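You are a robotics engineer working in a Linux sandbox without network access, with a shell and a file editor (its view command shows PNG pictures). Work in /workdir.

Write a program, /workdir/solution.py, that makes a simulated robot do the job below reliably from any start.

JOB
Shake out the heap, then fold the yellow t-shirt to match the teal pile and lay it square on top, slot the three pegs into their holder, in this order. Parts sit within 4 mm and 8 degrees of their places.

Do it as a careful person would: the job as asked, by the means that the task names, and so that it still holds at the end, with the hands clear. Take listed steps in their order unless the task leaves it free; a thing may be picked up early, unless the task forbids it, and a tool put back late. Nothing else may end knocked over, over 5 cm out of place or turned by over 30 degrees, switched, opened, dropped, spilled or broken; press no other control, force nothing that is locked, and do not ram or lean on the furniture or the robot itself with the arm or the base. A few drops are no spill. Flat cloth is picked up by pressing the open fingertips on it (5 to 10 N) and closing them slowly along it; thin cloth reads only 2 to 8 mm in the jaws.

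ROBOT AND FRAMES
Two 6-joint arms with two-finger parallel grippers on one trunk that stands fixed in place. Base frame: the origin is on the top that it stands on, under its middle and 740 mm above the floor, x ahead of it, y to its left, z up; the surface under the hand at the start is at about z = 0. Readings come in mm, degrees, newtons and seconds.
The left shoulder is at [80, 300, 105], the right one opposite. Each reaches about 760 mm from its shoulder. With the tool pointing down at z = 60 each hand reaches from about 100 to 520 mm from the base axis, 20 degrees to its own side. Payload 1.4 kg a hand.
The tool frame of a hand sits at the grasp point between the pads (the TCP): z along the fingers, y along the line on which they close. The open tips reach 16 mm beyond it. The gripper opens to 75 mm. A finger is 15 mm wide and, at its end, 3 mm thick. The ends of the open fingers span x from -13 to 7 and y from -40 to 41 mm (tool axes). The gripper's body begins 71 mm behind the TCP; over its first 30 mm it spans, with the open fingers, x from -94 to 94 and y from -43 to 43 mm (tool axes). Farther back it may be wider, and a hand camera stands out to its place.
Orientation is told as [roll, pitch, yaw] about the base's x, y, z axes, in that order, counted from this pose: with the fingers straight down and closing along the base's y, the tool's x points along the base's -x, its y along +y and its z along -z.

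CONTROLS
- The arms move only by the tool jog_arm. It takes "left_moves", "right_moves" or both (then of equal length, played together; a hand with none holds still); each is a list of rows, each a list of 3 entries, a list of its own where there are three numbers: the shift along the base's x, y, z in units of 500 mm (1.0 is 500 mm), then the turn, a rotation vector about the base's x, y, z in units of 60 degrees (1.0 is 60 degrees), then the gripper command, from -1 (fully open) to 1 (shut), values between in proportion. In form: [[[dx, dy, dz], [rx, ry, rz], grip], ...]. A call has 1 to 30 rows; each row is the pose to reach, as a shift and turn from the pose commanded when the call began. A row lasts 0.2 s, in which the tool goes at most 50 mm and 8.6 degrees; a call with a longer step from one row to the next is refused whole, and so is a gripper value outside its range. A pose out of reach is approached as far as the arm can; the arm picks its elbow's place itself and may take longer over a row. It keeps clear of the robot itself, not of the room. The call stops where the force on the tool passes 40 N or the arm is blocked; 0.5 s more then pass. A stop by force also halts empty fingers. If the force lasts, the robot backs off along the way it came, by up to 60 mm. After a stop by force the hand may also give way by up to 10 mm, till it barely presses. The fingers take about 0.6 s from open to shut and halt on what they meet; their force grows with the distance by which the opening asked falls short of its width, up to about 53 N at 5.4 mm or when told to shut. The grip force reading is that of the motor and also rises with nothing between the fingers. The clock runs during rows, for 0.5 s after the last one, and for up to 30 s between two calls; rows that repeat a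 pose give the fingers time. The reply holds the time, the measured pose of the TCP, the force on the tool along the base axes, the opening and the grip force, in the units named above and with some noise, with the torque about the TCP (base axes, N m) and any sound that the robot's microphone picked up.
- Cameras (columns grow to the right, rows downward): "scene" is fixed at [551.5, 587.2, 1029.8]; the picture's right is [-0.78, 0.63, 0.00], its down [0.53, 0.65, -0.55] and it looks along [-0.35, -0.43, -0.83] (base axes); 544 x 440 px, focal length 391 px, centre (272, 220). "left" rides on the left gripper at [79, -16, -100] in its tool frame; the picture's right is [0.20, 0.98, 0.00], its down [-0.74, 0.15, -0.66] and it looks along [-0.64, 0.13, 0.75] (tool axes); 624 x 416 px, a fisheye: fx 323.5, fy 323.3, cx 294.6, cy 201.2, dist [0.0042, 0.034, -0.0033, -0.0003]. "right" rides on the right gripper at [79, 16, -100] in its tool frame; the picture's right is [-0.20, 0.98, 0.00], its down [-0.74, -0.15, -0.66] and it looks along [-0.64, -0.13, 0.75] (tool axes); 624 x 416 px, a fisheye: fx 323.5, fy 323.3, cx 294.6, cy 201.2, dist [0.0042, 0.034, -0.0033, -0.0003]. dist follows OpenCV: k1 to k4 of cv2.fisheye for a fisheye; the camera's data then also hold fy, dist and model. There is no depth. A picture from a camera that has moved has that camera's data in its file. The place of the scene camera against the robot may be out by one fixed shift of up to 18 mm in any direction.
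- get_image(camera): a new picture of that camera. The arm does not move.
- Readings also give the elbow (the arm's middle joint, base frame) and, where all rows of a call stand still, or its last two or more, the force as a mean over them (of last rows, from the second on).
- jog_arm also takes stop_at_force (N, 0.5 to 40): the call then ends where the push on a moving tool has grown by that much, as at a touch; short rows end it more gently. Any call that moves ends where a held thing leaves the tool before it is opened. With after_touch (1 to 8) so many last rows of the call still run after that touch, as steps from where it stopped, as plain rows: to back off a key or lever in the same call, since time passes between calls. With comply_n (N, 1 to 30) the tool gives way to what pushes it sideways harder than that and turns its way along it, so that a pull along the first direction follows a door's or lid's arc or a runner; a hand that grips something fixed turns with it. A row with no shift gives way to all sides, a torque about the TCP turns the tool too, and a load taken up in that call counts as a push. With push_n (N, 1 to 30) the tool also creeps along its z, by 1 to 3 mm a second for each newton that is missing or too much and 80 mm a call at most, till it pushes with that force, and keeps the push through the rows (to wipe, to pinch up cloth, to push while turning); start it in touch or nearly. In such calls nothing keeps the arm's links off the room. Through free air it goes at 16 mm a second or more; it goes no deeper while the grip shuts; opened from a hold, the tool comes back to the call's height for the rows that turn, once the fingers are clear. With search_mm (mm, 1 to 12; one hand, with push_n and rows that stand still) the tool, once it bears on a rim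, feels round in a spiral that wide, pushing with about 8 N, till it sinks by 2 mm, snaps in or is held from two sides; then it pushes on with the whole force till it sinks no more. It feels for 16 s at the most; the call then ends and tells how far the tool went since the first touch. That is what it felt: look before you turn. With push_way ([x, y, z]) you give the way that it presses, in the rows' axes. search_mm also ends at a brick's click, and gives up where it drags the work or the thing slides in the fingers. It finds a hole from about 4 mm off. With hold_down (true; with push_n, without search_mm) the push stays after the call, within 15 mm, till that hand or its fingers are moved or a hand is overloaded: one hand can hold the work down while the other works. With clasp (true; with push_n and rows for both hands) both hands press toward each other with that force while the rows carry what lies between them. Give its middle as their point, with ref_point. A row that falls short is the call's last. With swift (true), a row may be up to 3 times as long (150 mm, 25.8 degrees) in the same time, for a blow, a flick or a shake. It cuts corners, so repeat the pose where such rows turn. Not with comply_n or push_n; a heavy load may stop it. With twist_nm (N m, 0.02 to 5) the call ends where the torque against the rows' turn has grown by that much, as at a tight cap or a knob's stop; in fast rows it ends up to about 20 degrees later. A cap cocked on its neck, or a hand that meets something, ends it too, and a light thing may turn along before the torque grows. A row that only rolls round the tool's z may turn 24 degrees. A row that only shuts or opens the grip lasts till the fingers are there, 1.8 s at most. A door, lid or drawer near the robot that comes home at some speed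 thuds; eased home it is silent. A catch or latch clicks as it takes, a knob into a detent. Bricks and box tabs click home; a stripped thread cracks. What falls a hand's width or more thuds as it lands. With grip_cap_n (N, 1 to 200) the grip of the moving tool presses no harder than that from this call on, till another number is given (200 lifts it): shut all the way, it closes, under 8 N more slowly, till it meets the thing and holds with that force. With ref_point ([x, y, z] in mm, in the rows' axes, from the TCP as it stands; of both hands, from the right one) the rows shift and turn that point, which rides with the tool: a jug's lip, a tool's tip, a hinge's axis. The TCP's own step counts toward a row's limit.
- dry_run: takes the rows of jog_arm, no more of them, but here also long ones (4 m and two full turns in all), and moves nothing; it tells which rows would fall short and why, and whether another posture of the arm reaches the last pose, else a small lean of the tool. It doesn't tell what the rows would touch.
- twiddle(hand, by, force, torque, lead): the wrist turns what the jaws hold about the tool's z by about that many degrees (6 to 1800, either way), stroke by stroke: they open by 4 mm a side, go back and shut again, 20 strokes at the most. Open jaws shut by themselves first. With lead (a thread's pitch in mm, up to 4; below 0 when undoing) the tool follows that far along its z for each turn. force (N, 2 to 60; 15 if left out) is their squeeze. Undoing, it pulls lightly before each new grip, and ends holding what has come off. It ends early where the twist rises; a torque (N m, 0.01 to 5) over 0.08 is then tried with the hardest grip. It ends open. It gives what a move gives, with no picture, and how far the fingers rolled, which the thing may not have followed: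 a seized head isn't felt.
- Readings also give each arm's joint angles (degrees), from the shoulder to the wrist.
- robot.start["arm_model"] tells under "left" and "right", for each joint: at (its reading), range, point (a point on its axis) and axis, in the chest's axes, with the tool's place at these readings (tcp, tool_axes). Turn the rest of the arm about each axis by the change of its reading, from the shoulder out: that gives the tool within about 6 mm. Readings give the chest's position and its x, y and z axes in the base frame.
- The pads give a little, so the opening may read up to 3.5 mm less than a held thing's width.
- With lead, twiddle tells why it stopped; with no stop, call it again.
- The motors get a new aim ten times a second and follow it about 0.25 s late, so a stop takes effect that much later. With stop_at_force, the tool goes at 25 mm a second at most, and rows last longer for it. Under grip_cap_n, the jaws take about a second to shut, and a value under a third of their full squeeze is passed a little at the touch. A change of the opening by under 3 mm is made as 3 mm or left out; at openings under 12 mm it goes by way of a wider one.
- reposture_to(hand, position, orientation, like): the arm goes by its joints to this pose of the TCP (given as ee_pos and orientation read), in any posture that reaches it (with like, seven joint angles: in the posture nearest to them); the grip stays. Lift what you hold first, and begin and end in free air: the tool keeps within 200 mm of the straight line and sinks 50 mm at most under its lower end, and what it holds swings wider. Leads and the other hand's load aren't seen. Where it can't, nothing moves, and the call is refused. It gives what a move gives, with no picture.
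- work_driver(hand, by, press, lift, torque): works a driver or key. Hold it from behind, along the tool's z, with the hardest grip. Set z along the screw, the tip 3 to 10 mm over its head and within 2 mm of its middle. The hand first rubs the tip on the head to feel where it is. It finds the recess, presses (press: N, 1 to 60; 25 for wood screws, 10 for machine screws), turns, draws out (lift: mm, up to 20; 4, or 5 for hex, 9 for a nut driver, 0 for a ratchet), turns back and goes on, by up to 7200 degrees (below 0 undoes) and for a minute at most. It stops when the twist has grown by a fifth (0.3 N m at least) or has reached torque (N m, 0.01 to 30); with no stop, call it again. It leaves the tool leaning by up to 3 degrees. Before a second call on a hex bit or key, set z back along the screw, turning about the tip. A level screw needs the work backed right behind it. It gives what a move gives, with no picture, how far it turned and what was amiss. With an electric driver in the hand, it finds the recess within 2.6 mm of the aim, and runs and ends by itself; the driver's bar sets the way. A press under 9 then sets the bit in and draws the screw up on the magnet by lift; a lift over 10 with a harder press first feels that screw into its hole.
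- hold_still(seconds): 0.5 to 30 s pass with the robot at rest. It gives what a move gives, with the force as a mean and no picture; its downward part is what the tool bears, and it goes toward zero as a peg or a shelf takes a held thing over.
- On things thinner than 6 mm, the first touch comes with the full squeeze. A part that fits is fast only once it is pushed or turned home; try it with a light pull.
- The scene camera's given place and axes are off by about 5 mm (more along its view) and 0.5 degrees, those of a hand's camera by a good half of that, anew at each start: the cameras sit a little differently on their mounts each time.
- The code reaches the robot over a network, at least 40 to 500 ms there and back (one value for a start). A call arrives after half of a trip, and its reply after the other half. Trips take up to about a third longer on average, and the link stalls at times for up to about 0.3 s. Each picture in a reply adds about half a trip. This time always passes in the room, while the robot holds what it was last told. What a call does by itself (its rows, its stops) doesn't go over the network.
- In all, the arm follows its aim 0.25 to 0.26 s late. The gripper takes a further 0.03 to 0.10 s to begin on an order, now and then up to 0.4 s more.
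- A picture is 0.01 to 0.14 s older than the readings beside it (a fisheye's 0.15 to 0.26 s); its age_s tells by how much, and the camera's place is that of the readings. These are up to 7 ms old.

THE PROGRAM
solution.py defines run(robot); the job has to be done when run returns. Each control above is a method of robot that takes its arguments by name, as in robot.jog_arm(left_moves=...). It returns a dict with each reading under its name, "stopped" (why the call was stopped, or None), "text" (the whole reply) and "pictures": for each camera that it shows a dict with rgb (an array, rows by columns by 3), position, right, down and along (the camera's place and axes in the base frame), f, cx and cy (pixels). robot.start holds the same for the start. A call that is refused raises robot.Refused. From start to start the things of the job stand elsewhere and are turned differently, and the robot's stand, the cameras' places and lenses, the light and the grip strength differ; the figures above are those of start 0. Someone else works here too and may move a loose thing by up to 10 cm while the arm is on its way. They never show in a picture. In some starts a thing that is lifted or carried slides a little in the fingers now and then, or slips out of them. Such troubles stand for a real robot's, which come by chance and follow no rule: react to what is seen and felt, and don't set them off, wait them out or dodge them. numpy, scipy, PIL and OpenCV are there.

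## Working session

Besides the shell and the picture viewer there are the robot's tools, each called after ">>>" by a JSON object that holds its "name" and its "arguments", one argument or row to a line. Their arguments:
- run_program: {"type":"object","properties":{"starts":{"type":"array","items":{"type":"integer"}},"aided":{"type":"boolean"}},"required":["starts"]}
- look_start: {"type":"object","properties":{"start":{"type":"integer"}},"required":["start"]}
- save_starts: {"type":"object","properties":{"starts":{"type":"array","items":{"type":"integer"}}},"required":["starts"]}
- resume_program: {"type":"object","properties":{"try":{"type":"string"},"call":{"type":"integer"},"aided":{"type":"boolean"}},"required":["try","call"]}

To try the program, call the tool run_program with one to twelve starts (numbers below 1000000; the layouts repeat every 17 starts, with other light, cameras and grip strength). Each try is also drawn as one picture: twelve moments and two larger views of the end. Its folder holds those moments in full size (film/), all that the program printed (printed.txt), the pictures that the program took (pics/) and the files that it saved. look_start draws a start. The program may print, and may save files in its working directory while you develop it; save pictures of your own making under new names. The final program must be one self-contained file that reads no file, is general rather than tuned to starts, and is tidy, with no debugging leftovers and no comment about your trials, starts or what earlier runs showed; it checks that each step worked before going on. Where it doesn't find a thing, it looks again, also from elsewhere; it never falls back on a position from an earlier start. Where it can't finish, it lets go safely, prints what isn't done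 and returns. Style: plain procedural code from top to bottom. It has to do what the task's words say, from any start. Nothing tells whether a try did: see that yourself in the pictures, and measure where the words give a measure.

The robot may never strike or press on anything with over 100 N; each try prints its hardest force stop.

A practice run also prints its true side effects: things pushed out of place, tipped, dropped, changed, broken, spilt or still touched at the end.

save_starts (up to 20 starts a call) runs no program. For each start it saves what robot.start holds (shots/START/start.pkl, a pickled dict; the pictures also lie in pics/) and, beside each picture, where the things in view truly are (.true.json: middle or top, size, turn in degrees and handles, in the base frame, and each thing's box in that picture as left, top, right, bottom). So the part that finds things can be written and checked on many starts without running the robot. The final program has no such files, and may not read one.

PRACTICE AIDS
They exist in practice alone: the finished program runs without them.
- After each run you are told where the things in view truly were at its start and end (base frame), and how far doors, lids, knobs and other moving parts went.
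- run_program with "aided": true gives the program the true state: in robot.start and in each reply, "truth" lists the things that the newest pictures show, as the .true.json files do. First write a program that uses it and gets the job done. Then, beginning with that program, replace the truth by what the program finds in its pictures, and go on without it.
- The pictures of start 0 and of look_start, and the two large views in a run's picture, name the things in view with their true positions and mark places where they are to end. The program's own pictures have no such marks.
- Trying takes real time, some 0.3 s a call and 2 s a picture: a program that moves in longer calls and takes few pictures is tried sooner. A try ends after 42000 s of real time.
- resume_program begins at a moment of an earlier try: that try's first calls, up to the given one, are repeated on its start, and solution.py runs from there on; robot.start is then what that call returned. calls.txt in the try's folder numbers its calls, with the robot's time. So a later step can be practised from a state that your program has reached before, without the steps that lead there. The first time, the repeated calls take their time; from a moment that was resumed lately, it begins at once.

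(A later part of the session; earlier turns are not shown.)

```bash
cd /workdir; ls; ls src runs; wc -l src/*.py; cat src/build.sh; cat src/a_arm.py
```

```text
dev
old
pics
runs
shots
solution.py
src
start0
runs:
002_start3
003_start11
003_start3
003_start4
003_start6
003_start9
004_start1
004_start13
004_start15
004_start16
004_start2
004_start3
004_start4
004_start5
004_start6
004_start7
004_start8
004_start9
005_start1
005_start13
005_start15
005_start2
005_start3
005_start4
005_start6
005_start9
006_start1
006_start13
006_start15
006_start16
006_start2
006_start3
006_start4
006_start5
006_start6
006_start7
006_start8
006_start9
007_start1
008_start2
009_start1
009_start2
010_start1
010_start2
012_start1
012_start13
012_start15
012_start16
012_start18
012_start21
012_start25
012_start30
012_start32
012_start33
012_start4
012_start8
013_start1
013_start2
013_start3
013_start4
013_start5
013_start6
014_start1
014_start13
014_start15
014_start16
014_start18
014_start2
014_start21
014_start25
014_start3
014_start4
014_start5
014_start8
015_start0
015_start1
015_start12
015_start13
015_start2
015_start3
015_start4
015_start5
015_start6
015_start7
015_start8
015_start9
016_start0
016_start1
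016_start12
016_start13
016_start15
016_start16
016_start2
016_start3
016_start4
016_start5
016_start6
016_start8
017_start1
018_start4
019_start0
019_start1
019_start12
019_start13
019_start2
019_start3
019_start4
019_start5
019_start6
019_start7
019_start8
019_start9
020_start0
020_start1
020_start12
020_start3
020_start4
020_start5
020_start6
020_start7
021_start0
021_start1
021_start12
021_start13
021_start15
021_start16
021_start2
021_start3
021_start4
021_start5
021_start6
021_start8
022_start0
022_start1
022_start12
022_start13
022_start15
022_start16
022_start2
022_start3
022_start4
022_start5
022_start6
022_start8

src:
a_arm.py
b_see.py
build.sh
c_cloth.py
d_shirt.py
e_pegs.py
fake.py
fk.py
ids.py
job11.py
job13.py
job14.py
job15.py
job16.py
job17.py
job18.py
job19.py
job23.py
z_dbg.py
   314 src/a_arm.py
   297 src/b_see.py
   215 src/c_cloth.py
   373 src/d_shirt.py
   339 src/e_pegs.py
   112 src/fake.py
    11 src/fk.py
     1 src/ids.py
    50 src/job11.py
    32 src/job13.py
    58 src/job14.py
    48 src/job15.py
    18 src/job16.py
    32 src/job17.py
    11 src/job18.py
    41 src/job19.py
    26 src/job23.py
    41 src/z_dbg.py
  2019 total
cd /workdir/src; cat a_arm.py b_see.py c_cloth.py d_shirt.py $(ls e_*.py 2>/dev/null) z_dbg.py ids.py $1 > ../solution.py
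from itertools import product

import cv2
import numpy as np
from scipy.ndimage import map_coordinates
from scipy.optimize import least_squares
from scipy.spatial.transform import Rotation as Rot

HANDS = ("left", "right")
SIDE = {"left": 1, "right": -1}
OTHER = {"left": "right", "right": "left"}
BASE = {"left": np.array([60.0, 300.0]), "right": np.array([60.0, -300.0])}
TOOL_DOWN = np.diag([-1.0, 1.0, -1.0])
TIP = np.array([-3.0, 0.0, 16.0])  # middle of the fingertips, in the tool frame
WRIST_TO_TIP = TIP + [43.5, 0, 166.5]
UP = np.array([0.0, 0.0, 1.0])
AHEAD = np.array([1.0, 0.0])
JOINT_RANGE = np.array([[-140, -84, 28, -83, -83, -113], [140, 114, 168, 83, 83, 113]])
# Balls that stand for the left arm (the right one mirrors y): link, centre in the link's frame, radius.
BALLS = np.array([
    [0, 0, 0, 137, 50], [0, 0, -10, 262, 58], [1, 0, -5, 70, 39], [1, 0, -5, 125, 25], [1, 0, -7, 180, 24],
    [1, -5, -19, 265, 22], [2, 0, -25, 49, 20], [2, -78, 0, 79, 30], [2, -35, 0, 79, 25], [3, 7, -13, 36, 20],
    [4, 8, 0, -83, 30], [4, -82, -38, -92, 14], [4, -88, 35, -92, 12], [4, 81, -23, -135, 14],
    [4, 70, 26, -98, 10], [4, -45, 0, -100, 25], [4, 3, 0, -10, 14]])
RADII = BALLS[:, 4]
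ALONG_EDGE = (1, 0.12, 0.12)  # cloth bends freely about the fingertips' edge, the tool's x
SAME_SLOPE = ((0.15, 1, 0.15), (0.15, 1, 0.15), (0.15, 13, 0.15))  # the jaws close as steeply as asked
SAME_FACING = ((0.2, 0.1, 0.1), (0.5, 8, 0.5), (0.2, 0.1, 0.1))  # what hangs from the jaws keeps facing the robot
# Usual errors and their spread: of the six joints and the hand's droop (degrees), then of a camera's mount
# (shifts in mm, turns in degrees).
ARM_ERRORS = np.array([[0, 0.2, 0.3, 0.9, 0, 0, 1.3, 0, 0, 0, 0, 0, 0],
                       [1.3, 0.5, 0.6, 1.8, 1.7, 2, 0.3, 1.5, 1.5, 1.5, 0.3, 0.3, 0.3]])
SCENE_ERRORS = np.array([[0, 0, 0, 0, 0, 0], [10, 10, 10, 0.4, 0.4, 0.5]])
ERRORS = {"left": ARM_ERRORS, "right": ARM_ERRORS, "scene": SCENE_ERRORS}

state = {}  # the robot, its newest readings and their errors, the openings asked of the jaws and what they pinch


class Setback(Exception):
    """A step did not work out."""


# ---------------------------------------------------------------- geometry

def unit(v):
    v = np.asarray(v, float)
    return v / (np.linalg.norm(v) + 1e-12)


def at(p, z):
    return np.array([p[0], p[1], z], float)


def left_of(d):
    return np.array([-d[1], d[0]])


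def angle(d):
    return np.degrees(np.arctan2(d[1], d[0]))


def heading(degrees):
    return np.array([np.cos(np.radians(degrees)), np.sin(np.radians(degrees))])


def turn(axis, degrees):
    """Rotations about one axis."""
    return Rot.from_rotvec(np.multiply.outer(np.radians(degrees), unit(axis))).as_matrix()


def tilt(lean):
    """Turn that leans the fingertips along `lean`, by its length in degrees."""
    return turn([lean[1], -lean[0], 0], np.hypot(*lean))


def tool(yaw, lean=(0, 0)):
    return tilt(lean) @ turn(UP, yaw) @ TOOL_DOWN


def axes_from(x, z):
    """Tool axes with this x, and z as near to the given one as that allows."""
    x = unit(x)
    z = unit(z - x * (x @ z))
    return np.column_stack([x, np.cross(z, x), z])


def turn_by(degrees):
    """The rotation with this rotation vector."""
    return cv2.Rodrigues(np.radians(degrees))[0]


def turn_between(Ra, Rb):
    return np.degrees(Rot.from_matrix(Rb @ Ra.T).as_rotvec())


def between(a, b, t):
    """The pose a share t of the way from a to b. A pose is (place of the fingertips, tool axes as columns)."""
    return a[0] + (b[0] - a[0]) * t, turn_by(turn_between(a[1], b[1]) * t) @ a[1]


# ---------------------------------------------------------------- arm model

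def joints(hand, p, R):
    """Joint angles for a pose or a stack of poses. Beyond reach the elbow bends backward."""
    wrist = p - R @ WRIST_TO_TIP - at(BASE[hand], 105)
    swing = np.arctan2(wrist[..., 1], wrist[..., 0])
    cos, sin = np.cos(swing)[..., None], np.sin(swing)[..., None]
    out, left, up = cos * R[..., 0, :] + sin * R[..., 1, :], cos * R[..., 1, :] - sin * R[..., 0, :], R[..., 2, :]
    pitch = np.arctan2(out[..., 2], up[..., 2]) % (2 * np.pi)
    r = np.hypot(wrist[..., 0], wrist[..., 1]) - 20 - 73.9 * np.sin(pitch)
    h = wrist[..., 2] - 73.9 * np.cos(pitch)
    c = (r * r + h * h - 264 ** 2 - 252.2 ** 2) / (2 * 264 * 252.2)
    bend = np.arccos(np.clip(c, -1, 1)) - np.maximum(0, c - 1)
    shoulder = np.arctan2(r, h) - np.arctan2(252.2 * np.sin(bend), 264 + 252.2 * np.cos(bend))
    elbow = bend + np.radians(13.77)
    x = out * np.cos(pitch)[..., None] - up * np.sin(pitch)[..., None]
    return np.degrees(np.stack([swing, shoulder, elbow, pitch - shoulder - elbow,
                                np.arcsin(np.clip(left[..., 2], -1, 1)), np.arctan2(-x[..., 1], x[..., 0])], -1))


def frames(hand, q):
    """Origins and axes of the links for a stack of joint angles; the last one is the tool's pose."""
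    x, y, z = np.eye(3)
    swing = turn(z, q[:, 0])
    upper, fore, wrist = [swing @ turn(y, a) for a in (q[:, 1], q[:, 1:3].sum(1) - 13.77, q[:, 1:4].sum(1))]
    neck = wrist @ turn(x, -q[:, 4])
    axes = [upper, fore, wrist, neck, neck @ turn(z, q[:, 5])]
    steps = [at(BASE[hand], 105) + 20 * swing @ x, 264 * upper @ z, 252.2 * fore @ z, 73.9 * wrist @ z,
             axes[4] @ WRIST_TO_TIP]
    return np.cumsum(steps, 0), np.array(axes)


def twists(hand, p, R, point):
    """How a point on the hand shifts and turns for one degree of each joint, and of the hand's droop."""
    origins, axes = [part[:, 0] for part in frames(hand, joints(hand, p, R)[None])]
    lines = np.array([UP, *[axes[0][:, 1]] * 3, -axes[2][:, 0], R[:, 2], np.cross(UP, R[:, 2])])
    pivots = np.array([at(BASE[hand], 0), *origins[[0, 1, 2, 3, 3, 2]]])
    return np.hstack([np.radians(np.cross(lines, point - pivots)), lines])


def trued(hand, p, R, sign=1):
    """The true pose for a read one, or with a sign of -1 the other way round."""
    twist = sign * state["errors"][hand][:7] @ twists(hand, p, R, p)
    return p + twist[:3], turn_by(twist[3:]) @ R


def balls(hand, q):
    """Centres of the arm's balls, for each row of joint angles."""
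    origins, axes = frames(hand, np.atleast_2d(q))
    link = BALLS[:, 0]
    return np.swapaxes(origins[link], 0, 1) + np.einsum("bnij,bj->nbi", axes[link], BALLS[:, 1:4] * [1, SIDE[hand], 1])


def gap(a, b):
    """Least distance between two arms, given by their balls."""
    return (np.linalg.norm(a[:, :, None] - b[:, None], axis=-1) - RADII[:, None] - RADII).min((1, 2))


def strain(hand, q, other, floor):
    """By how much postures break the joints' ranges or come too near the arm's own axis, the table,
    the trunk or the other arm."""
    own = balls(hand, q)
    shoulder, elbow, pitch = np.radians([q[:, 1], q[:, 1:3].sum(1) - 13.77, q[:, 1:4].sum(1)])
    excess = [
        (12 - 264 * np.sin(shoulder) - 252.2 * np.sin(elbow) - 73.9 * np.sin(pitch)) / 4,
        np.maximum(JOINT_RANGE[0] - q, q - JOINT_RANGE[1]).max(1),
        np.minimum(q[:, 2] - 123, q[:, 2] + 0.35 * q[:, 3] - 146),
        (50 - q[:, 2]) / 12,
        (floor + 6 + RADII - own[..., 2])[:, :-1].max(1),
        (58 + RADII - np.linalg.norm(own[..., :2], axis=-1)).max(1),
        (105 + RADII - np.linalg.norm(own - at(BASE[OTHER[hand]], 50), axis=-1)).max(1),
        np.zeros(len(q)) if other is None else (40 - gap(own, other)) / 2]
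    return (np.maximum(0, excess) ** 2).sum(0)


def plan(wishes, care=1, floor=0, before=None):
    """Tool axes, as near to each hand's wish as the arms can take them.

    A wish is (places, axes). `care` weighs the errors of the axes' components (base axes by tool axes);
    `before` holds the poses just before, to whose joint angles the new ones keep close.
    """
    dice = np.random.default_rng(0)
    best = {h: (before or wishes)[h][1] for h in wishes}
    arms = {h: None if h in wishes else balls(h, joints(h, *pose(h))) for h in HANDS}
    total = {}
    for spread in (30, 22, 15, 10, 6, 3, 1.5):
        for h, (places, wish) in wishes.items():
            turns = Rot.from_rotvec(dice.normal(0, spread, (120 if before else 500, 3)), degrees=True).as_matrix()
            R = np.concatenate([[best[h], wish], turns @ best[h]])
            cost = ((R - wish) ** 2 * care).sum((1, 2))
            for p in np.atleast_2d(places):
                q = joints(h, p, R)
                cost += strain(h, q, arms[OTHER[h]], floor) / 30 + (np.maximum(0, abs(q[:, 4]) - 55) / 50) ** 2
            if before:
                cost += (((q - joints(h, *before[h])) / 55) ** 4).sum(1)
            best[h], arms[h], total[h] = R[cost.argmin()], balls(h, q[cost.argmin()]), cost.min()
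    return best, sum(total.values())


def planned(stations, care, floor=0):
    """Stations (dicts of the hands' wished poses), cut short and given axes that the arms can take."""
    done = [{h: pose(h) for h in stations[0]}]
    for a, b in zip(done[:1] + list(stations), stations):
        count = 1 + int(max(max(np.linalg.norm(b[h][0] - a[h][0]) / 70,
                                np.linalg.norm(turn_between(a[h][1], b[h][1])) / 25) for h in b))
        for t in np.linspace(0, 1, count + 1)[1:]:
            wishes = {h: between(a[h], b[h], t) for h in b}
            axes, cost = plan(wishes, care, floor, done[-1])
            done.append({h: (wishes[h][0], axes[h]) for h in b})
            trace(done[-1], wishes, cost)  #dbg
    return done[1:]


# ---------------------------------------------------------------- moving

def reading(hand, name):
    return state["readings"][hand + "_" + name]


def read_pose(hand):
    R = Rot.from_euler("xyz", reading(hand, "orientation"), degrees=True).as_matrix() @ TOOL_DOWN
    return np.array(reading(hand, "ee_pos"), float) + R @ TIP, R


def pose(hand):
    return trued(hand, *read_pose(hand))


def play(rows, **options):
    """Play each hand's rows of (place, axes, opening); tells why they were stopped, if they were."""
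    count = len(next(iter(rows.values())))
    for first in range(0, count, 30):
        moves = {}
        for hand, own in rows.items():
            p0, R0 = trued(hand, *(own[first - 1][:2] if first else pose(hand)), -1)
            moves[hand + "_moves"] = []
            for place, axes, opening in own[first:first + 30]:
                p, R = trued(hand, place, axes, -1)
                moves[hand + "_moves"].append([((p - R @ TIP - p0 + R0 @ TIP) / 500).tolist(),
                                               (turn_between(R0, R) / 60).tolist(),
                                               float(np.clip(1 - opening / 37.5, -1, 1))])
                state["opening"][hand] = opening
        state["readings"] = state["robot"].jog_arm(**moves, **options)
        note(rows)  #dbg
        if state["readings"]["stopped"]:
            return state["readings"]["stopped"]
    return None


def go(*stations, step=44, opening=None, wait=0, rest=0, **options):
    """Straight moves through stations (dicts of the hands' poses), in rows of at most `step` mm,
    with `wait` rows at the first station and `rest` rows at the last."""
    path = [{h: pose(h) for h in stations[0]}, *stations]
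    degrees = 20 if options.get("swift") else 7.5
    total = np.cumsum([0] + [1e-6 + max(
        max(np.linalg.norm(b[h][0] - b[h][1] @ TIP - a[h][0] + a[h][1] @ TIP) / step,
            np.linalg.norm(turn_between(a[h][1], b[h][1])) / degrees) for h in a) for a, b in zip(path, path[1:])])
    marks = np.interp(np.linspace(0, total[-1], int(total[-1]) + 2)[1:], total, np.arange(len(path)))
    rows = {h: [] for h in path[0]}
    for mark in sorted([*marks, *[1] * wait, *[marks[-1]] * rest]):
        i = min(int(mark), len(path) - 2)
        for h, own in rows.items():
            own.append((*between(path[i][h], path[i + 1][h], mark - i),
                        state["opening"][h] if opening is None else opening))
    return play(rows, **options)


def shifted(hands, shift):
    """The hands' poses, moved by one shift."""
    return {h: (pose(h)[0] + shift, pose(h)[1]) for h in hands}


def fly(goals, above=120, opening=None):
    """Quick moves of empty hands by their joints at a safe height, one after the other where they would meet."""
    ends = [{h: pose(h) for h in goals}, goals]
    if max(np.linalg.norm((goals[h][0] - pose(h)[0])[:2]) + np.linalg.norm(turn_between(goals[h][1], pose(h)[1]))
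           for h in goals) < 50:
        return go(goals, opening=opening, rest=1)
    raised = []
    for end in ends:
        wishes = {h: (at(p, max(p[2], above)), R) for h, (p, R) in end.items()}
        axes = plan(wishes, floor=above - 40)[0]
        raised.append({h: (wishes[h][0], axes[h]) for h in goals})
    first, last = [{h: joints(h, *end.get(h, pose(h))) for h in HANDS} for end in raised]
    t = np.linspace(0, 1, 25)
    routes = []
    for share, lead in ((1, "left"), (0.7, "left"), (0.7, "right"), (0.5, "left"), (0.5, "right")):
        q = {h: first[h] + np.outer(np.clip((t if h == lead else t - 1 + share) / share, 0, 1), last[h] - first[h])
             for h in HANDS}
        routes.append((sum(strain(h, q[h], balls(OTHER[h], q[OTHER[h]]), 0).max() for h in goals) - 40 * share, q))
    log('  fly', [round(r[0]) for r in routes])  #dbg
    tools = {h: [part[-1] for part in frames(h, q)] for h, q in min(routes, key=lambda r: r[0])[1].items()}
    middle = [{h: (at(tools[h][0][i], max(tools[h][0][i][2], above)), tools[h][1][i]) for h in goals}
              for i in range(len(t))]
    return go(*middle, goals, step=100, opening=opening, rest=1, swift=True)


def park(centre=(340, 0), radius=260):
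    """Put the arms where they hide least of a patch of the table from the scene camera."""
    eye = np.array(state["robot"].start["pictures"]["scene"]["position"], float)
    spots = np.array([at(centre + r * radius * heading(a), 0) for r in (0.5, 1) for a in range(0, 360, 15)])
    sight = (eye - spots) / np.linalg.norm(eye - spots, axis=1)[:, None]
    goals = {}
    for hand in HANDS:
        options = []
        for swing, r in product((70, 100, 130), (250, 380)):
            out = heading(SIDE[hand] * swing)
            goal = at(BASE[hand] + r * out, 150), tool(angle(out), out * 12)
            miss = np.linalg.norm(np.cross(balls(hand, joints(hand, *goal))[0, :, None] - spots, sight), axis=-1)
            options.append(((miss < np.maximum(RADII, 45)[:, None] + 25).any(0).sum() + swing / 100 + r / 1000, goal))
        goals[hand] = min(options, key=lambda o: o[0])[1]
    fly(goals, above=140)
```

```bash
cd /workdir; cat src/b_see.py
```

```text
# ---------------------------------------------------------------- seeing

def look(camera):
    """A new picture, with the camera's pose corrected for the errors known so far."""
    reply = state["robot"].get_image(camera=camera)
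    picture = reply["pictures"][camera]
    eye, effects = np.array(picture["position"], float), np.eye(6)
    if camera in HANDS:
        p, R = read_pose(camera)
        effects = np.vstack([twists(camera, p, R, eye), np.kron(np.eye(2), R.T)])
    twist = state["errors"][camera] @ effects
    axes = {name: turn_by(twist[3:]) @ picture[name] for name in ("right", "down", "along")}
    picture = dict(picture, position=eye + twist[:3], effects=effects, **axes)
    keep(camera, reply, picture)  #dbg
    return picture


def project(picture, points):
    axes = np.array([picture["right"], picture["down"], picture["along"]], float)
    q = (points - picture["position"]) @ axes.T
    if "dist" in picture:
        r = np.hypot(q[..., 0], q[..., 1]) + 1e-9
        theta = np.arctan2(r, q[..., 2])
        scale = theta * np.polyval(list(picture["dist"])[::-1] + [1], theta ** 2) / r
    else:
        scale = 1 / np.maximum(q[..., 2], 1)
    return (picture["cx"] + picture["f"] * q[..., 0] * scale,
            picture["cy"] + picture.get("fy", picture["f"]) * q[..., 1] * scale)


def grid(centre, half, step, along=AHEAD):
    """Places on the table, row by row along `along`; `half` is the half length and half width."""
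    s, t = np.meshgrid(*[np.arange(-v, v + step / 2, step) for v in np.broadcast_to(half, 2)], indexing="ij")
    return np.asarray(centre[:2], float) + s[..., None] * along + t[..., None] * left_of(along)


def sample(picture, points):
    """The picture's colours at a grid of points; black where it does not show them."""
    u, v = project(picture, points)
    smooth = cv2.GaussianBlur(np.asarray(picture["rgb"], np.float32), (0, 0), 0.6)
    return cv2.remap(smooth, u.astype(np.float32), v.astype(np.float32), cv2.INTER_LINEAR)


def top_view(picture, places, z):
    return sample(picture, np.dstack([places, np.full(places.shape[:2], float(z))]))


def disc(pixels):
    return cv2.getStructuringElement(cv2.MORPH_ELLIPSE, (int(pixels) | 1, int(pixels) | 1))


def morph(mask, operation, pixels):
    return cv2.morphologyEx(mask.astype(np.uint8), operation, disc(pixels)) > 0


def yellowness(view):
    r, g, b = view[..., 0], view[..., 1], view[..., 2]
    return np.where(r > g - 12, (g - b - 0.7 * (r - g)) / (g + 60), 0)


def yellow(view, step):
    """Yellow cloth, with the narrow highlights on it that the camera shows as white."""
    cloth = yellowness(view) > 0.11
    white = (view[..., :2].min(-1) > 246) & ~cloth
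    narrow = white & ~morph(morph(white, cv2.MORPH_OPEN, 24 / step), cv2.MORPH_DILATE, 16 / step)
    return cloth | (narrow & morph(cloth, cv2.MORPH_DILATE, 20 / step))


def teal(view, step):
    r, g, b = view[..., 0], view[..., 1], view[..., 2]
    return (g - r > 0.13 * (g + 40)) & (b - r > 0.72 * (g - r))


def pieces(mask, places, weight=1.0):
    """The places of each connected part of a mask, holes included; the weightiest comes first."""
    step = np.linalg.norm(places[0, 1] - places[0, 0])
    mask, weight, found = morph(mask, cv2.MORPH_OPEN, 4 / step), np.broadcast_to(weight, mask.shape), []
    for outline in cv2.findContours(mask.astype(np.uint8), cv2.RETR_EXTERNAL, cv2.CHAIN_APPROX_NONE)[0]:
        if cv2.contourArea(outline) * step ** 2 > 120:
            found.append(cv2.drawContours(np.zeros(mask.shape, np.uint8), [outline], -1, 1, -1) > 0)
    return [places[inside] for inside in sorted(found, key=lambda inside: -weight[inside].sum())]


def patches(picture, colour, centre, half, step, heights):
    """Points of the table under each thing of a colour that fills these heights; the largest comes first."""
    places = grid(centre, half, step)
    views = [top_view(picture, places, z) for z in heights]
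    weight = np.clip(yellowness(views[0]) - 0.15, 0.001, 0.1) if colour is yellow else 1.0
    return pieces(np.all([colour(view, step) for view in views], 0), places, weight)


def in_view(picture, hand, places, z):
    """Which places a hand's picture shows, clear of its own fingers."""
    p, R = pose(hand)
    free = np.zeros(np.shape(picture["rgb"]), np.float32)
    free[2:-90, 2:-2] = 1
    for side in (1, -1):
        corners = [(x, side * (reading(hand, "grip_width") / 2 + y), depth) for depth, width, thickness in
                   ((2, 10, 5), (-35, 15, 12), (-75, 22, 28)) for x in (-width, width) for y in (-2, thickness)]
        pixels = np.column_stack(project(picture, p + np.array(corners) @ R.T)).astype(np.int32)
        cv2.fillConvexPoly(free, cv2.convexHull(pixels), (0, 0, 0))
    return top_view(dict(picture, rgb=free), places, z)[..., 0] > 0.99


def raster(points, centre, half, step, along=AHEAD):
    """Which cells of a grid hold points."""
    mask = np.zeros(grid(centre, half, step).shape[:2], bool)
    cells = np.rint(((points - centre[:2]) @ np.column_stack([along, left_of(along)]) + half) / step).astype(int)
    cells = cells[((cells >= 0) & (cells < mask.shape)).all(1)]
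    mask[cells[:, 0], cells[:, 1]] = True
    return mask


def offset(picture, hand, colour, heights, outline, p, guess):
    """By how much a hand's picture shows a known outline shifted around p, and how well the two agree then."""
    step, half, reach = 2.5, 100, 45
    places = grid(p + guess, half, step)
    seen = np.all([colour(top_view(picture, places, z), step) for z in heights], 0)
    weight = np.exp(-((places - p - guess) ** 2).sum(-1) / 2 / 55 ** 2)
    weight *= np.all([in_view(picture, hand, places, z) for z in heights], 0)
    known = raster(outline, p, half + reach, step)
    agreed = cv2.matchTemplate(np.float32(2 * known - 1), np.float32((2 * seen - 1) * weight), cv2.TM_CCORR)
    agreed /= weight.sum() + 1
    shifts = -grid((0, 0), reach, step)
    best = np.unravel_index((agreed - (shifts ** 2).sum(-1) / 150 ** 2).argmax(), agreed.shape)
    return guess + shifts[best], agreed[best]


def footprint(*search):
    return (patches(*search) + [np.zeros((0, 2))])[0]


def nearby(points, p, radius):
    return points[np.linalg.norm(points - p[:2], axis=1) < radius]


def tip_of(points, out):
    reach = points @ out
    return points[reach > reach.max() - 3].mean(0)


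def corner_of(points, side, end):
    """Where a thing's side and end meet; `side` and `end` point outward, at right angles."""
    p = tip_of(points, unit(side + end))
    for _ in range(2):
        back, inward = (p - points) @ end, (p - points) @ side
        along_side = points[(back > 12) & (back < 36)]
        along_end = points[(inward > 6) & (inward < 32)]
        if min(len(along_side), len(along_end)) < 10:
            break
        p = side * np.percentile(along_side @ side, 99) + end * np.percentile(along_end @ end, 99)
    return p


def farthest_pair(points):
    hull = cv2.convexHull(points.astype(np.float32))[:, 0].astype(float)
    apart = np.linalg.norm(hull[:, None] - hull, axis=-1)
    return hull[list(np.unravel_index(apart.argmax(), apart.shape))]


def box_of(points, toward=AHEAD):
    """Middle, axis (the one nearest to `toward`), length and width of the tightest box."""
    centre, _, degrees = cv2.minAreaRect(points.astype(np.float32))
    axis = max((heading(degrees + k) for k in (0, 90, 180, 270)), key=lambda d: d @ toward)
    return np.array(centre), axis, np.ptp(points @ axis), np.ptp(points @ left_of(axis))


def see_shirt(thick=6):
    """The shirt's footprint in the scene camera, with the arms out of the way."""
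    park()
    points = footprint(look("scene"), yellow, (350, 60), (300, 560), 2, (thick / 2,))
    if len(points) < 2000:
        raise Setback("the yellow shirt is not in sight")
    return points


def camera_mount(hand):
    """Where the hand's camera sits, and its line of sight over the fingertips, in the tool frame."""
    picture, (p, R) = state["readings"]["pictures"][hand], read_pose(hand)
    return R.T @ (picture["position"] - p), R.T @ unit(picture["along"] - 0.15 * np.array(picture["down"]))


def look_down(hand, target, height, roll=0):
    """A picture from as nearly straight above `target` as the hand's camera gets, with the wrist rolled
    by about so many degrees."""
    mount, sight = state["mount"][hand]
    out = unit(target[:2] - BASE[hand])
    other = balls(OTHER[hand], joints(OTHER[hand], *pose(OTHER[hand])))
    options = []
    for back, aside in product(range(-80, 400, 40), (0, -60, 60)):
        eye = target + at(left_of(out) * aside - out * back, height)
        R = turn(target - eye, np.arange(0, 360, 10)) @ Rot.align_vectors([unit(target - eye)], [sight])[0].as_matrix()
        p = eye - R @ mount
        q = joints(hand, p, R)
        cost = np.hypot(back, aside) + 0.3 * abs(q[:, 5] - roll) + 10 * strain(hand, q, other, 60)
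        options.append((cost.min(), p[cost.argmin()], R[cost.argmin()]))
    fly({hand: min(options, key=lambda o: o[0])[1:]}, above=170, opening=75)
    go(shifted([hand], 0))
    return look(hand)


def sharpened(points, colour, hand, z):
    """A footprint from the scene camera, corrected wherever a hand's camera sees it from above; and that picture."""
    centre = box_of(points)[0]
    picture, places = look_down(hand, at(centre, z), 330), grid(centre, 280, 2)
    rough = raster(points, centre, 280, 2)
    close = colour(top_view(picture, places, z), 2) & morph(rough, cv2.MORPH_DILATE, 41)
    found = pieces(np.where(in_view(picture, hand, places, z), close, rough), places)
    if not found or len(found[0]) < 0.7 * len(points):
        raise Setback("the cloth is not where it was seen")
    return found[0], picture


def neckline(picture, hand, centre, half, opening, z):
    """How clearly a hand's picture shows the front collar's arc, open toward `opening`, and where."""
    places = grid(centre, np.add(half, 70), 1, opening)
    view = top_view(picture, places, z)
    cloth = morph(yellow(view, 1) & in_view(picture, hand, places, z), cv2.MORPH_ERODE, 9)
    shade = np.log(view[..., 1] + view[..., 2] + 20)
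    s, t = np.mgrid[-12:13, -12:13]
    scores = []
    for depth in (42, 54, 66):
        lines = []
        for u in np.linspace(-0.9, 0.9, 11):
            normal = unit([1, -2 * u * depth / 55])
            across, along = (s * normal[0] + t * normal[1]) / 1.3, (s * normal[1] - t * normal[0]) / 4.5
            kernel = (across ** 2 - 1) * np.exp(-(across ** 2 + along ** 2) / 2)
            dark = cv2.dilate(cv2.filter2D(shade, -1, kernel - kernel.mean()) * cloth, disc(7))
            lines.append(np.roll(dark, (-round(depth * u * u), -round(55 * u)), (0, 1))[70:-70, 70:-70])
        scores.append(np.percentile(lines, 25, axis=0))
    score = np.max(scores, 0)
    return score.max(), places[70:-70, 70:-70][np.unravel_index(score.argmax(), score.shape)]




# ---------------------------------------------------------------- calibrating

EDGE_HEIGHT = 4  # of the outline of a flat shirt


def on_table(eye, sights):
    return eye + sights * (EDGE_HEIGHT - eye[2]) / sights[:, 2:]


def shirt_edge(picture, hand, centre):
    """Lines of sight to the shirt's outline in a hand's picture."""
    places = grid(centre, 330, 1.5)
    cloth = raster(footprint(picture, yellow, centre, 330, 1.5, (EDGE_HEIGHT,)), centre, 330, 1.5)
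    edge = morph(cloth, cv2.MORPH_GRADIENT, 3) & morph(in_view(picture, hand, places, EDGE_HEIGHT), cv2.MORPH_ERODE, 9)
    sights = np.column_stack([places[edge], np.full(edge.sum(), EDGE_HEIGHT)])[::9] - picture["position"]
    return sights[-sights[:, 2] > 0.5 * np.linalg.norm(sights, axis=1)]


def fit_errors(outline, eye, views):
    """Further errors of the arms and cameras with which the hands' views of the shirt's edge fall on its outline
    as the scene camera shows it from `eye`, and the median distance that is left."""
    centre = outline.mean(0)
    inside = np.uint8(raster(outline, centre, 400, 2))
    distance = cv2.distanceTransform(1 - inside, cv2.DIST_L2, 0) - cv2.distanceTransform(inside, cv2.DIST_L2, 0)
    distance = 2 * cv2.GaussianBlur(np.float64(distance - 0.5 * np.sign(distance)), (0, 0), 1.5)

    def errors_of(x):
        return {name: part * ERRORS[name][1] for name, part in zip(ERRORS, np.split(x[1:], [13, 26]))}

    def distances(x):
        errors, places = errors_of(x), []
        for hand, picture, sights in views:
            twist = errors[hand] @ picture["effects"]
            places.append(on_table(picture["position"] + twist[:3], sights @ turn_by(twist[3:]).T))
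        seen = on_table(eye, (np.vstack(places) - eye - errors["scene"][:3]) @ turn_by(errors["scene"][3:]))
        return map_coordinates(distance, (seen[:, :2] - centre + 400).T / 2, order=1, mode="nearest") - 3 * x[0]

    x = np.zeros(33)
    for limit in (40, 12, 5):
        x = least_squares(lambda x: np.append(limit * np.tanh(distances(x) / limit) / 7, x), x, max_nfev=15).x
    log('  calibrated', 'grow', (3 * x[0]).round(1), 'left', np.percentile(abs(distances(x)), [50, 80, 95]).round(1), len(distances(x)))  #dbg
    return errors_of(x), np.median(abs(distances(x)))


def calibrate(hem, along):
    """Find the errors of the arms and cameras from views of the flat shirt's corners in many postures."""
    state["errors"] = {name: usual for name, (usual, _) in ERRORS.items()}
    park()
    scene, views = look("scene"), []
    outline = footprint(scene, yellow, hem + along * 200, 400, 2, (EDGE_HEIGHT,))
    for hand in HANDS:
        for s, t, height, roll in V['views']:
            target = hem + along * s + left_of(along) * t * SIDE[hand]
            picture = look_down(hand, at(target, 0), height, roll * SIDE[hand])
            views.append((hand, picture, shirt_edge(picture, hand, hem + along * 200)))
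        park()
    errors, left = fit_errors(outline, scene["position"], views)
    if left > 4:
        raise Setback("the cameras do not agree on where the shirt lies")
    state["errors"] = {name: state["errors"][name] + errors[name] for name in errors}
    log('  errors', {k: v.round(1).tolist() for k, v in state['errors'].items()})  #dbg
```

```bash
cd /workdir; cat src/c_cloth.py
```

```text
# ---------------------------------------------------------------- holding cloth

HOVER = 55  # how far the hand stands back to look at what it is to pinch


def held(hand):
    return state["opening"][hand] == 0 and reading(hand, "grip_width") > 0.8


def spot(outline, p, inward, depth, camera=None):
    """A place to pinch, `depth` mm in from the point p on the edge of the cloth that covers `outline`.

    `camera` is the side on which the hand's camera is to be, if it matters.
    """
    return {"outline": outline, "seen": p, "inward": unit(inward), "depth": depth, "camera": camera}


def edge_spot(outline, corner, side, end, back, depth, slant=0, camera=None):
    """On the edge that faces `side`, `back` mm from its corner with the edge that faces `end`;
    the pinch goes in by `slant` degrees askew, toward the diagonal."""
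    return spot(outline, corner - end * back, -heading(slant) @ [side, end], depth, camera)


def pinch_axes(spots, slope, before=None):
    """Tool axes for closing across each edge, with the inner fingertip raised by `slope` degrees."""
    options = []
    for turns in product((0, 180), repeat=len(spots)):
        wishes = {}
        for (h, s), extra in zip(spots.items(), turns):
            R = tool(angle(s["inward"]) + 90 + extra, s["inward"] * slope)
            if s["camera"] is None or R[:2, 0] @ s["camera"] > 0:
                wishes[h] = np.array([at(s["p"] - R[:2, 2] * HOVER / 2, HOVER), at(s["p"] - s["inward"] * 4, 8),
                                      at(s["p"] + s["inward"] * s["depth"], 3)]), R
        if len(wishes) == len(spots):
            options.append(plan(wishes, SAME_SLOPE, before=before))
    axes, cost = min(options, key=lambda o: o[1])
    trace({h: (at(s['p'], 3), axes[h]) for h, s in spots.items()}, None, cost)  #dbg
    return axes


def jaws(s, R):
    """The line from the outer to the inner fingertip for a pinch at this spot."""
    across = R[:, 1] * np.sign(R[:2, 1] @ s["inward"])
    return across * min(75, (s["depth"] + 14) / np.hypot(*across[:2]))


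def sag(R):
    """How much lower than their middle the fingertips' corners are as the tool pitches."""
    return 10 * abs(R[2, 0])


def over(spots, axes, height, back=0):
    """Poses with the lower fingertip this high over each spot."""
    poses = {}
    for h, s in spots.items():
        R, line = axes[h], jaws(s, axes[h])
        middle = s["p"] + s["inward"] * s["depth"] - line[:2] / 2 - R[:2, 2] * back
        poses[h] = at(middle, height + abs(line[2]) / 2 + sag(R)), R
    return poses


def correct(hand, s, thick):
    """Find a spot in its hand's picture: first the outline around it, then the very edge."""
    picture, heights = look(hand), (thick / 2,)
    shift, agreed = offset(picture, hand, yellow, heights, s["outline"], s["seen"], s["p"] - s["seen"])
    log('  refine', hand, s['seen'].round(), 'guess', (s['p'] - s['seen']).round(), 'shift', shift.round(), 'agreed', round(float(agreed), 2))  #dbg
    if agreed < 0.65:
        raise Setback("the cloth is not where it was seen")
    places = grid(s["seen"] + shift, (12, 6), 1, s["inward"])
    rows = yellow(top_view(picture, places, heights[0]), 1).mean(1) > 0.4
    if rows.any() and in_view(picture, hand, places[:rows.argmax() + 1], heights[0]).mean() > 0.7:
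        s["seen"] = s["seen"] + s["inward"] * (rows.argmax() - 12)
        log('    snap', rows.argmax() - 12)  #dbg
    s["p"], s["camera"] = s["seen"] + shift, pose(hand)[1][:2, 0]


def aim(spots, thick, slope, above):
    """Bring the open hands over the spots and correct these by the hands' cameras; gives the tool axes."""
    axes = pinch_axes(spots, slope)
    for _ in range(3):
        state["opening"].update({h: np.linalg.norm(jaws(s, axes[h])) for h, s in spots.items()})
        fly(over(spots, axes, HOVER, HOVER / 2), above)
        before = {h: s["p"] for h, s in spots.items()}
        for h, s in spots.items():
            correct(h, s, thick)
        moved = max(np.linalg.norm(s["p"] - before[h]) for h, s in spots.items())
        if moved > 5:
            axes = pinch_axes(spots, slope, {h: (at(s["p"], 3), axes[h]) for h, s in spots.items()})
        if moved < 30:
            break
    return axes


def pinch(spots, thick, slope, above):
    """Set one fingertip inside each edge and sweep the edge against it with the other."""
    axes = aim(spots, thick, slope, above)
    go(over(spots, axes, thick + 16), over(spots, axes, 2), step=24)
    rows = {}
    for h, s in spots.items():
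        (p, R), line = pose(h), jaws(s, axes[h])
        closing = line * [1, 1, -np.sign(line[2])] / 2
        rows[h] = [(p + closing * (1 - share), R, state["opening"][h] * share)
                   for share in (1, 1, 1, 1, 0.8, 0.6, 0.4, 0.2, 0, 0)]
    play(rows, push_n=7, push_way=[0, 0, -1])
    if V['pics']: [look(h) for h in spots]  #dbg
    for h, s in spots.items():
        state["grip"][h] = dict(s, pose=pose(h), point=s["seen"] + s["inward"] * s["depth"])


def take(spots, thick=6, slope=6, above=110, least=0.8):
    """Pinch the cloth at these spots, deeper where a hand gets less than `least` mm of it."""
    spots = {h: dict(s, p=s["seen"]) for h, s in spots.items()}
    for attempt in range(3):
        pinch(spots, thick, slope, above)
        spots = {h: dict(s, depth=s["depth"] + 7) for h, s in spots.items()
                 if reading(h, "grip_width") < (least if attempt < 2 else 0.8)}
        if not spots:
            return
        log('MISS', list(spots))  #dbg
        let_go({h: -s["inward"] * 20 for h, s in spots.items()})
    raise Setback("the fingers do not get hold of the cloth")


def carry(stations, care=ALONG_EDGE, floor=0, **options):
    """Move with cloth in the hands and check that it is still there."""
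    route = planned(stations, care, floor)
    for _ in range(2):
        stopped = go(*route, **options)
        if not all(held(h) for h in route[0]):
            raise Setback("the cloth slipped from the fingers")
        if not stopped:
            return
        away = [sum(np.linalg.norm(p - pose(h)[0]) for h, (p, _) in station.items()) for station in route]
        route = route[np.argmin(away):]
    raise Setback("the arm was stopped: " + stopped)


def let_go(sweeps, gap=16):
    """Open the hands and brush the pinched edges flat, each along its sweep."""
    if V['pics']: [look(h) for h in sweeps]  #dbg
    raised = {h: (pose(h)[0] + UP * abs(pose(h)[1][2, 1]) * gap / 2, pose(h)[1]) for h in sweeps}
    route = planned([{h: (p + at(sweeps[h] * share, rise), R) for h, (p, R) in raised.items()}
                     for share, rise in ((1, 4), (1.3, 60))], 1)
    state["opening"].update({h: reading(h, "grip_width") + gap for h in sweeps})
    go(raised, *route, step=28, wait=3)


def put_down():
    """Set down what cloth the hands still hold, in the free space ahead if it is in the air."""
    holding = [h for h in HANDS if held(h)]
    if holding and max(pose(h)[0][2] for h in holding) > 45:
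        high = max(pose(h)[0][2] for h in HANDS)
        places = {h: np.array([400, 60 + SIDE[h] * 130]) for h in HANDS}
        go(*planned([{h: (at(places[h], z), tool(0)) for h in HANDS} for z in (max(high, 100), 35)], 0.3))
    if holding:
        let_go({h: np.zeros(2) for h in holding}, 30)


def span():
    return np.linalg.norm(pose("left")[0] - pose("right")[0])


def midpoint():
    return (pose("left")[0] + pose("right")[0])[:2] / 2


def facing():
    """The heading at right angles to the line between the hands."""
    return angle(-left_of(pose("left")[0] - pose("right")[0]))


def tension():
    across = unit(pose("left")[0] - pose("right")[0])
    return (np.array(reading("right", "wrist_force")) - reading("left", "wrist_force")) @ across / 2


def follow(hand, rotation, lean=(0, 0)):
    """Tool axes that keep the fingertips' edge along the pinched cloth, turned by `rotation` since the pinch,
    and lean as near to the given way as that allows."""
    grip = state["grip"][hand]
    edge = at(left_of(grip["inward"]), 0)
    return axes_from(rotation @ edge * np.sign(edge @ grip["pose"][1][:, 0]), tool(0, lean)[:, 2])


def leaning(hand):
    z = pose(hand)[1][:, 2]
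    return unit(z[:2]) * np.degrees(np.arccos(-z[2]))


def pair(centre, z, yaw):
    """Both hands as far apart as they pinched, about a centre, and turned with the cloth to face `yaw`."""
    left, right = [state["grip"][h]["pose"][0] for h in HANDS]
    line, half = at(left_of(heading(yaw)), 0), np.linalg.norm(left - right) / 2 + 2
    swing = turn(UP, angle(line) - angle(left - right))
    return {h: (at(centre, z) + SIDE[h] * half * line, follow(h, swing)) for h in HANDS}


def fold(goals, out, rise, lean, brush, sweep=180):
    """Turn the held cloth over, like a page, and let go of it at each hand's goal; `out` points from the fold
    toward the hands. These roll with the cloth and end with their tips leaning toward it by `lean` degrees."""
    hinge = at(left_of(out), 0)
    inward = {h: (turn(hinge, 180) @ at(state["grip"][h]["inward"], 0))[:2] for h in goals}
    stations = [{} for _ in range(10)]
    for h, goal in goals.items():
        start = pose(h)[0]
        height = rise * np.linalg.norm(goal - start) / 2 + V['lift']
        log('  fold', h, 'start', start.round(), 'goal', goal.round())  #dbg
        for station, t in zip(stations, np.linspace(0.1, 1, 10)):
            share = (1 - np.cos(np.pi * t)) / 2 * V['round'] + t * (1 - V['round'])
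            station[h] = (start + (goal - start) * share + UP * height * np.sin(np.pi * t),
                          follow(h, turn(hinge, -sweep * t), leaning(h) * (1 - t) + inward[h] * lean * t))
    carry(stations, step=V['fstep'])
    let_go({h: -brush * inward[h] for h in goals})
```

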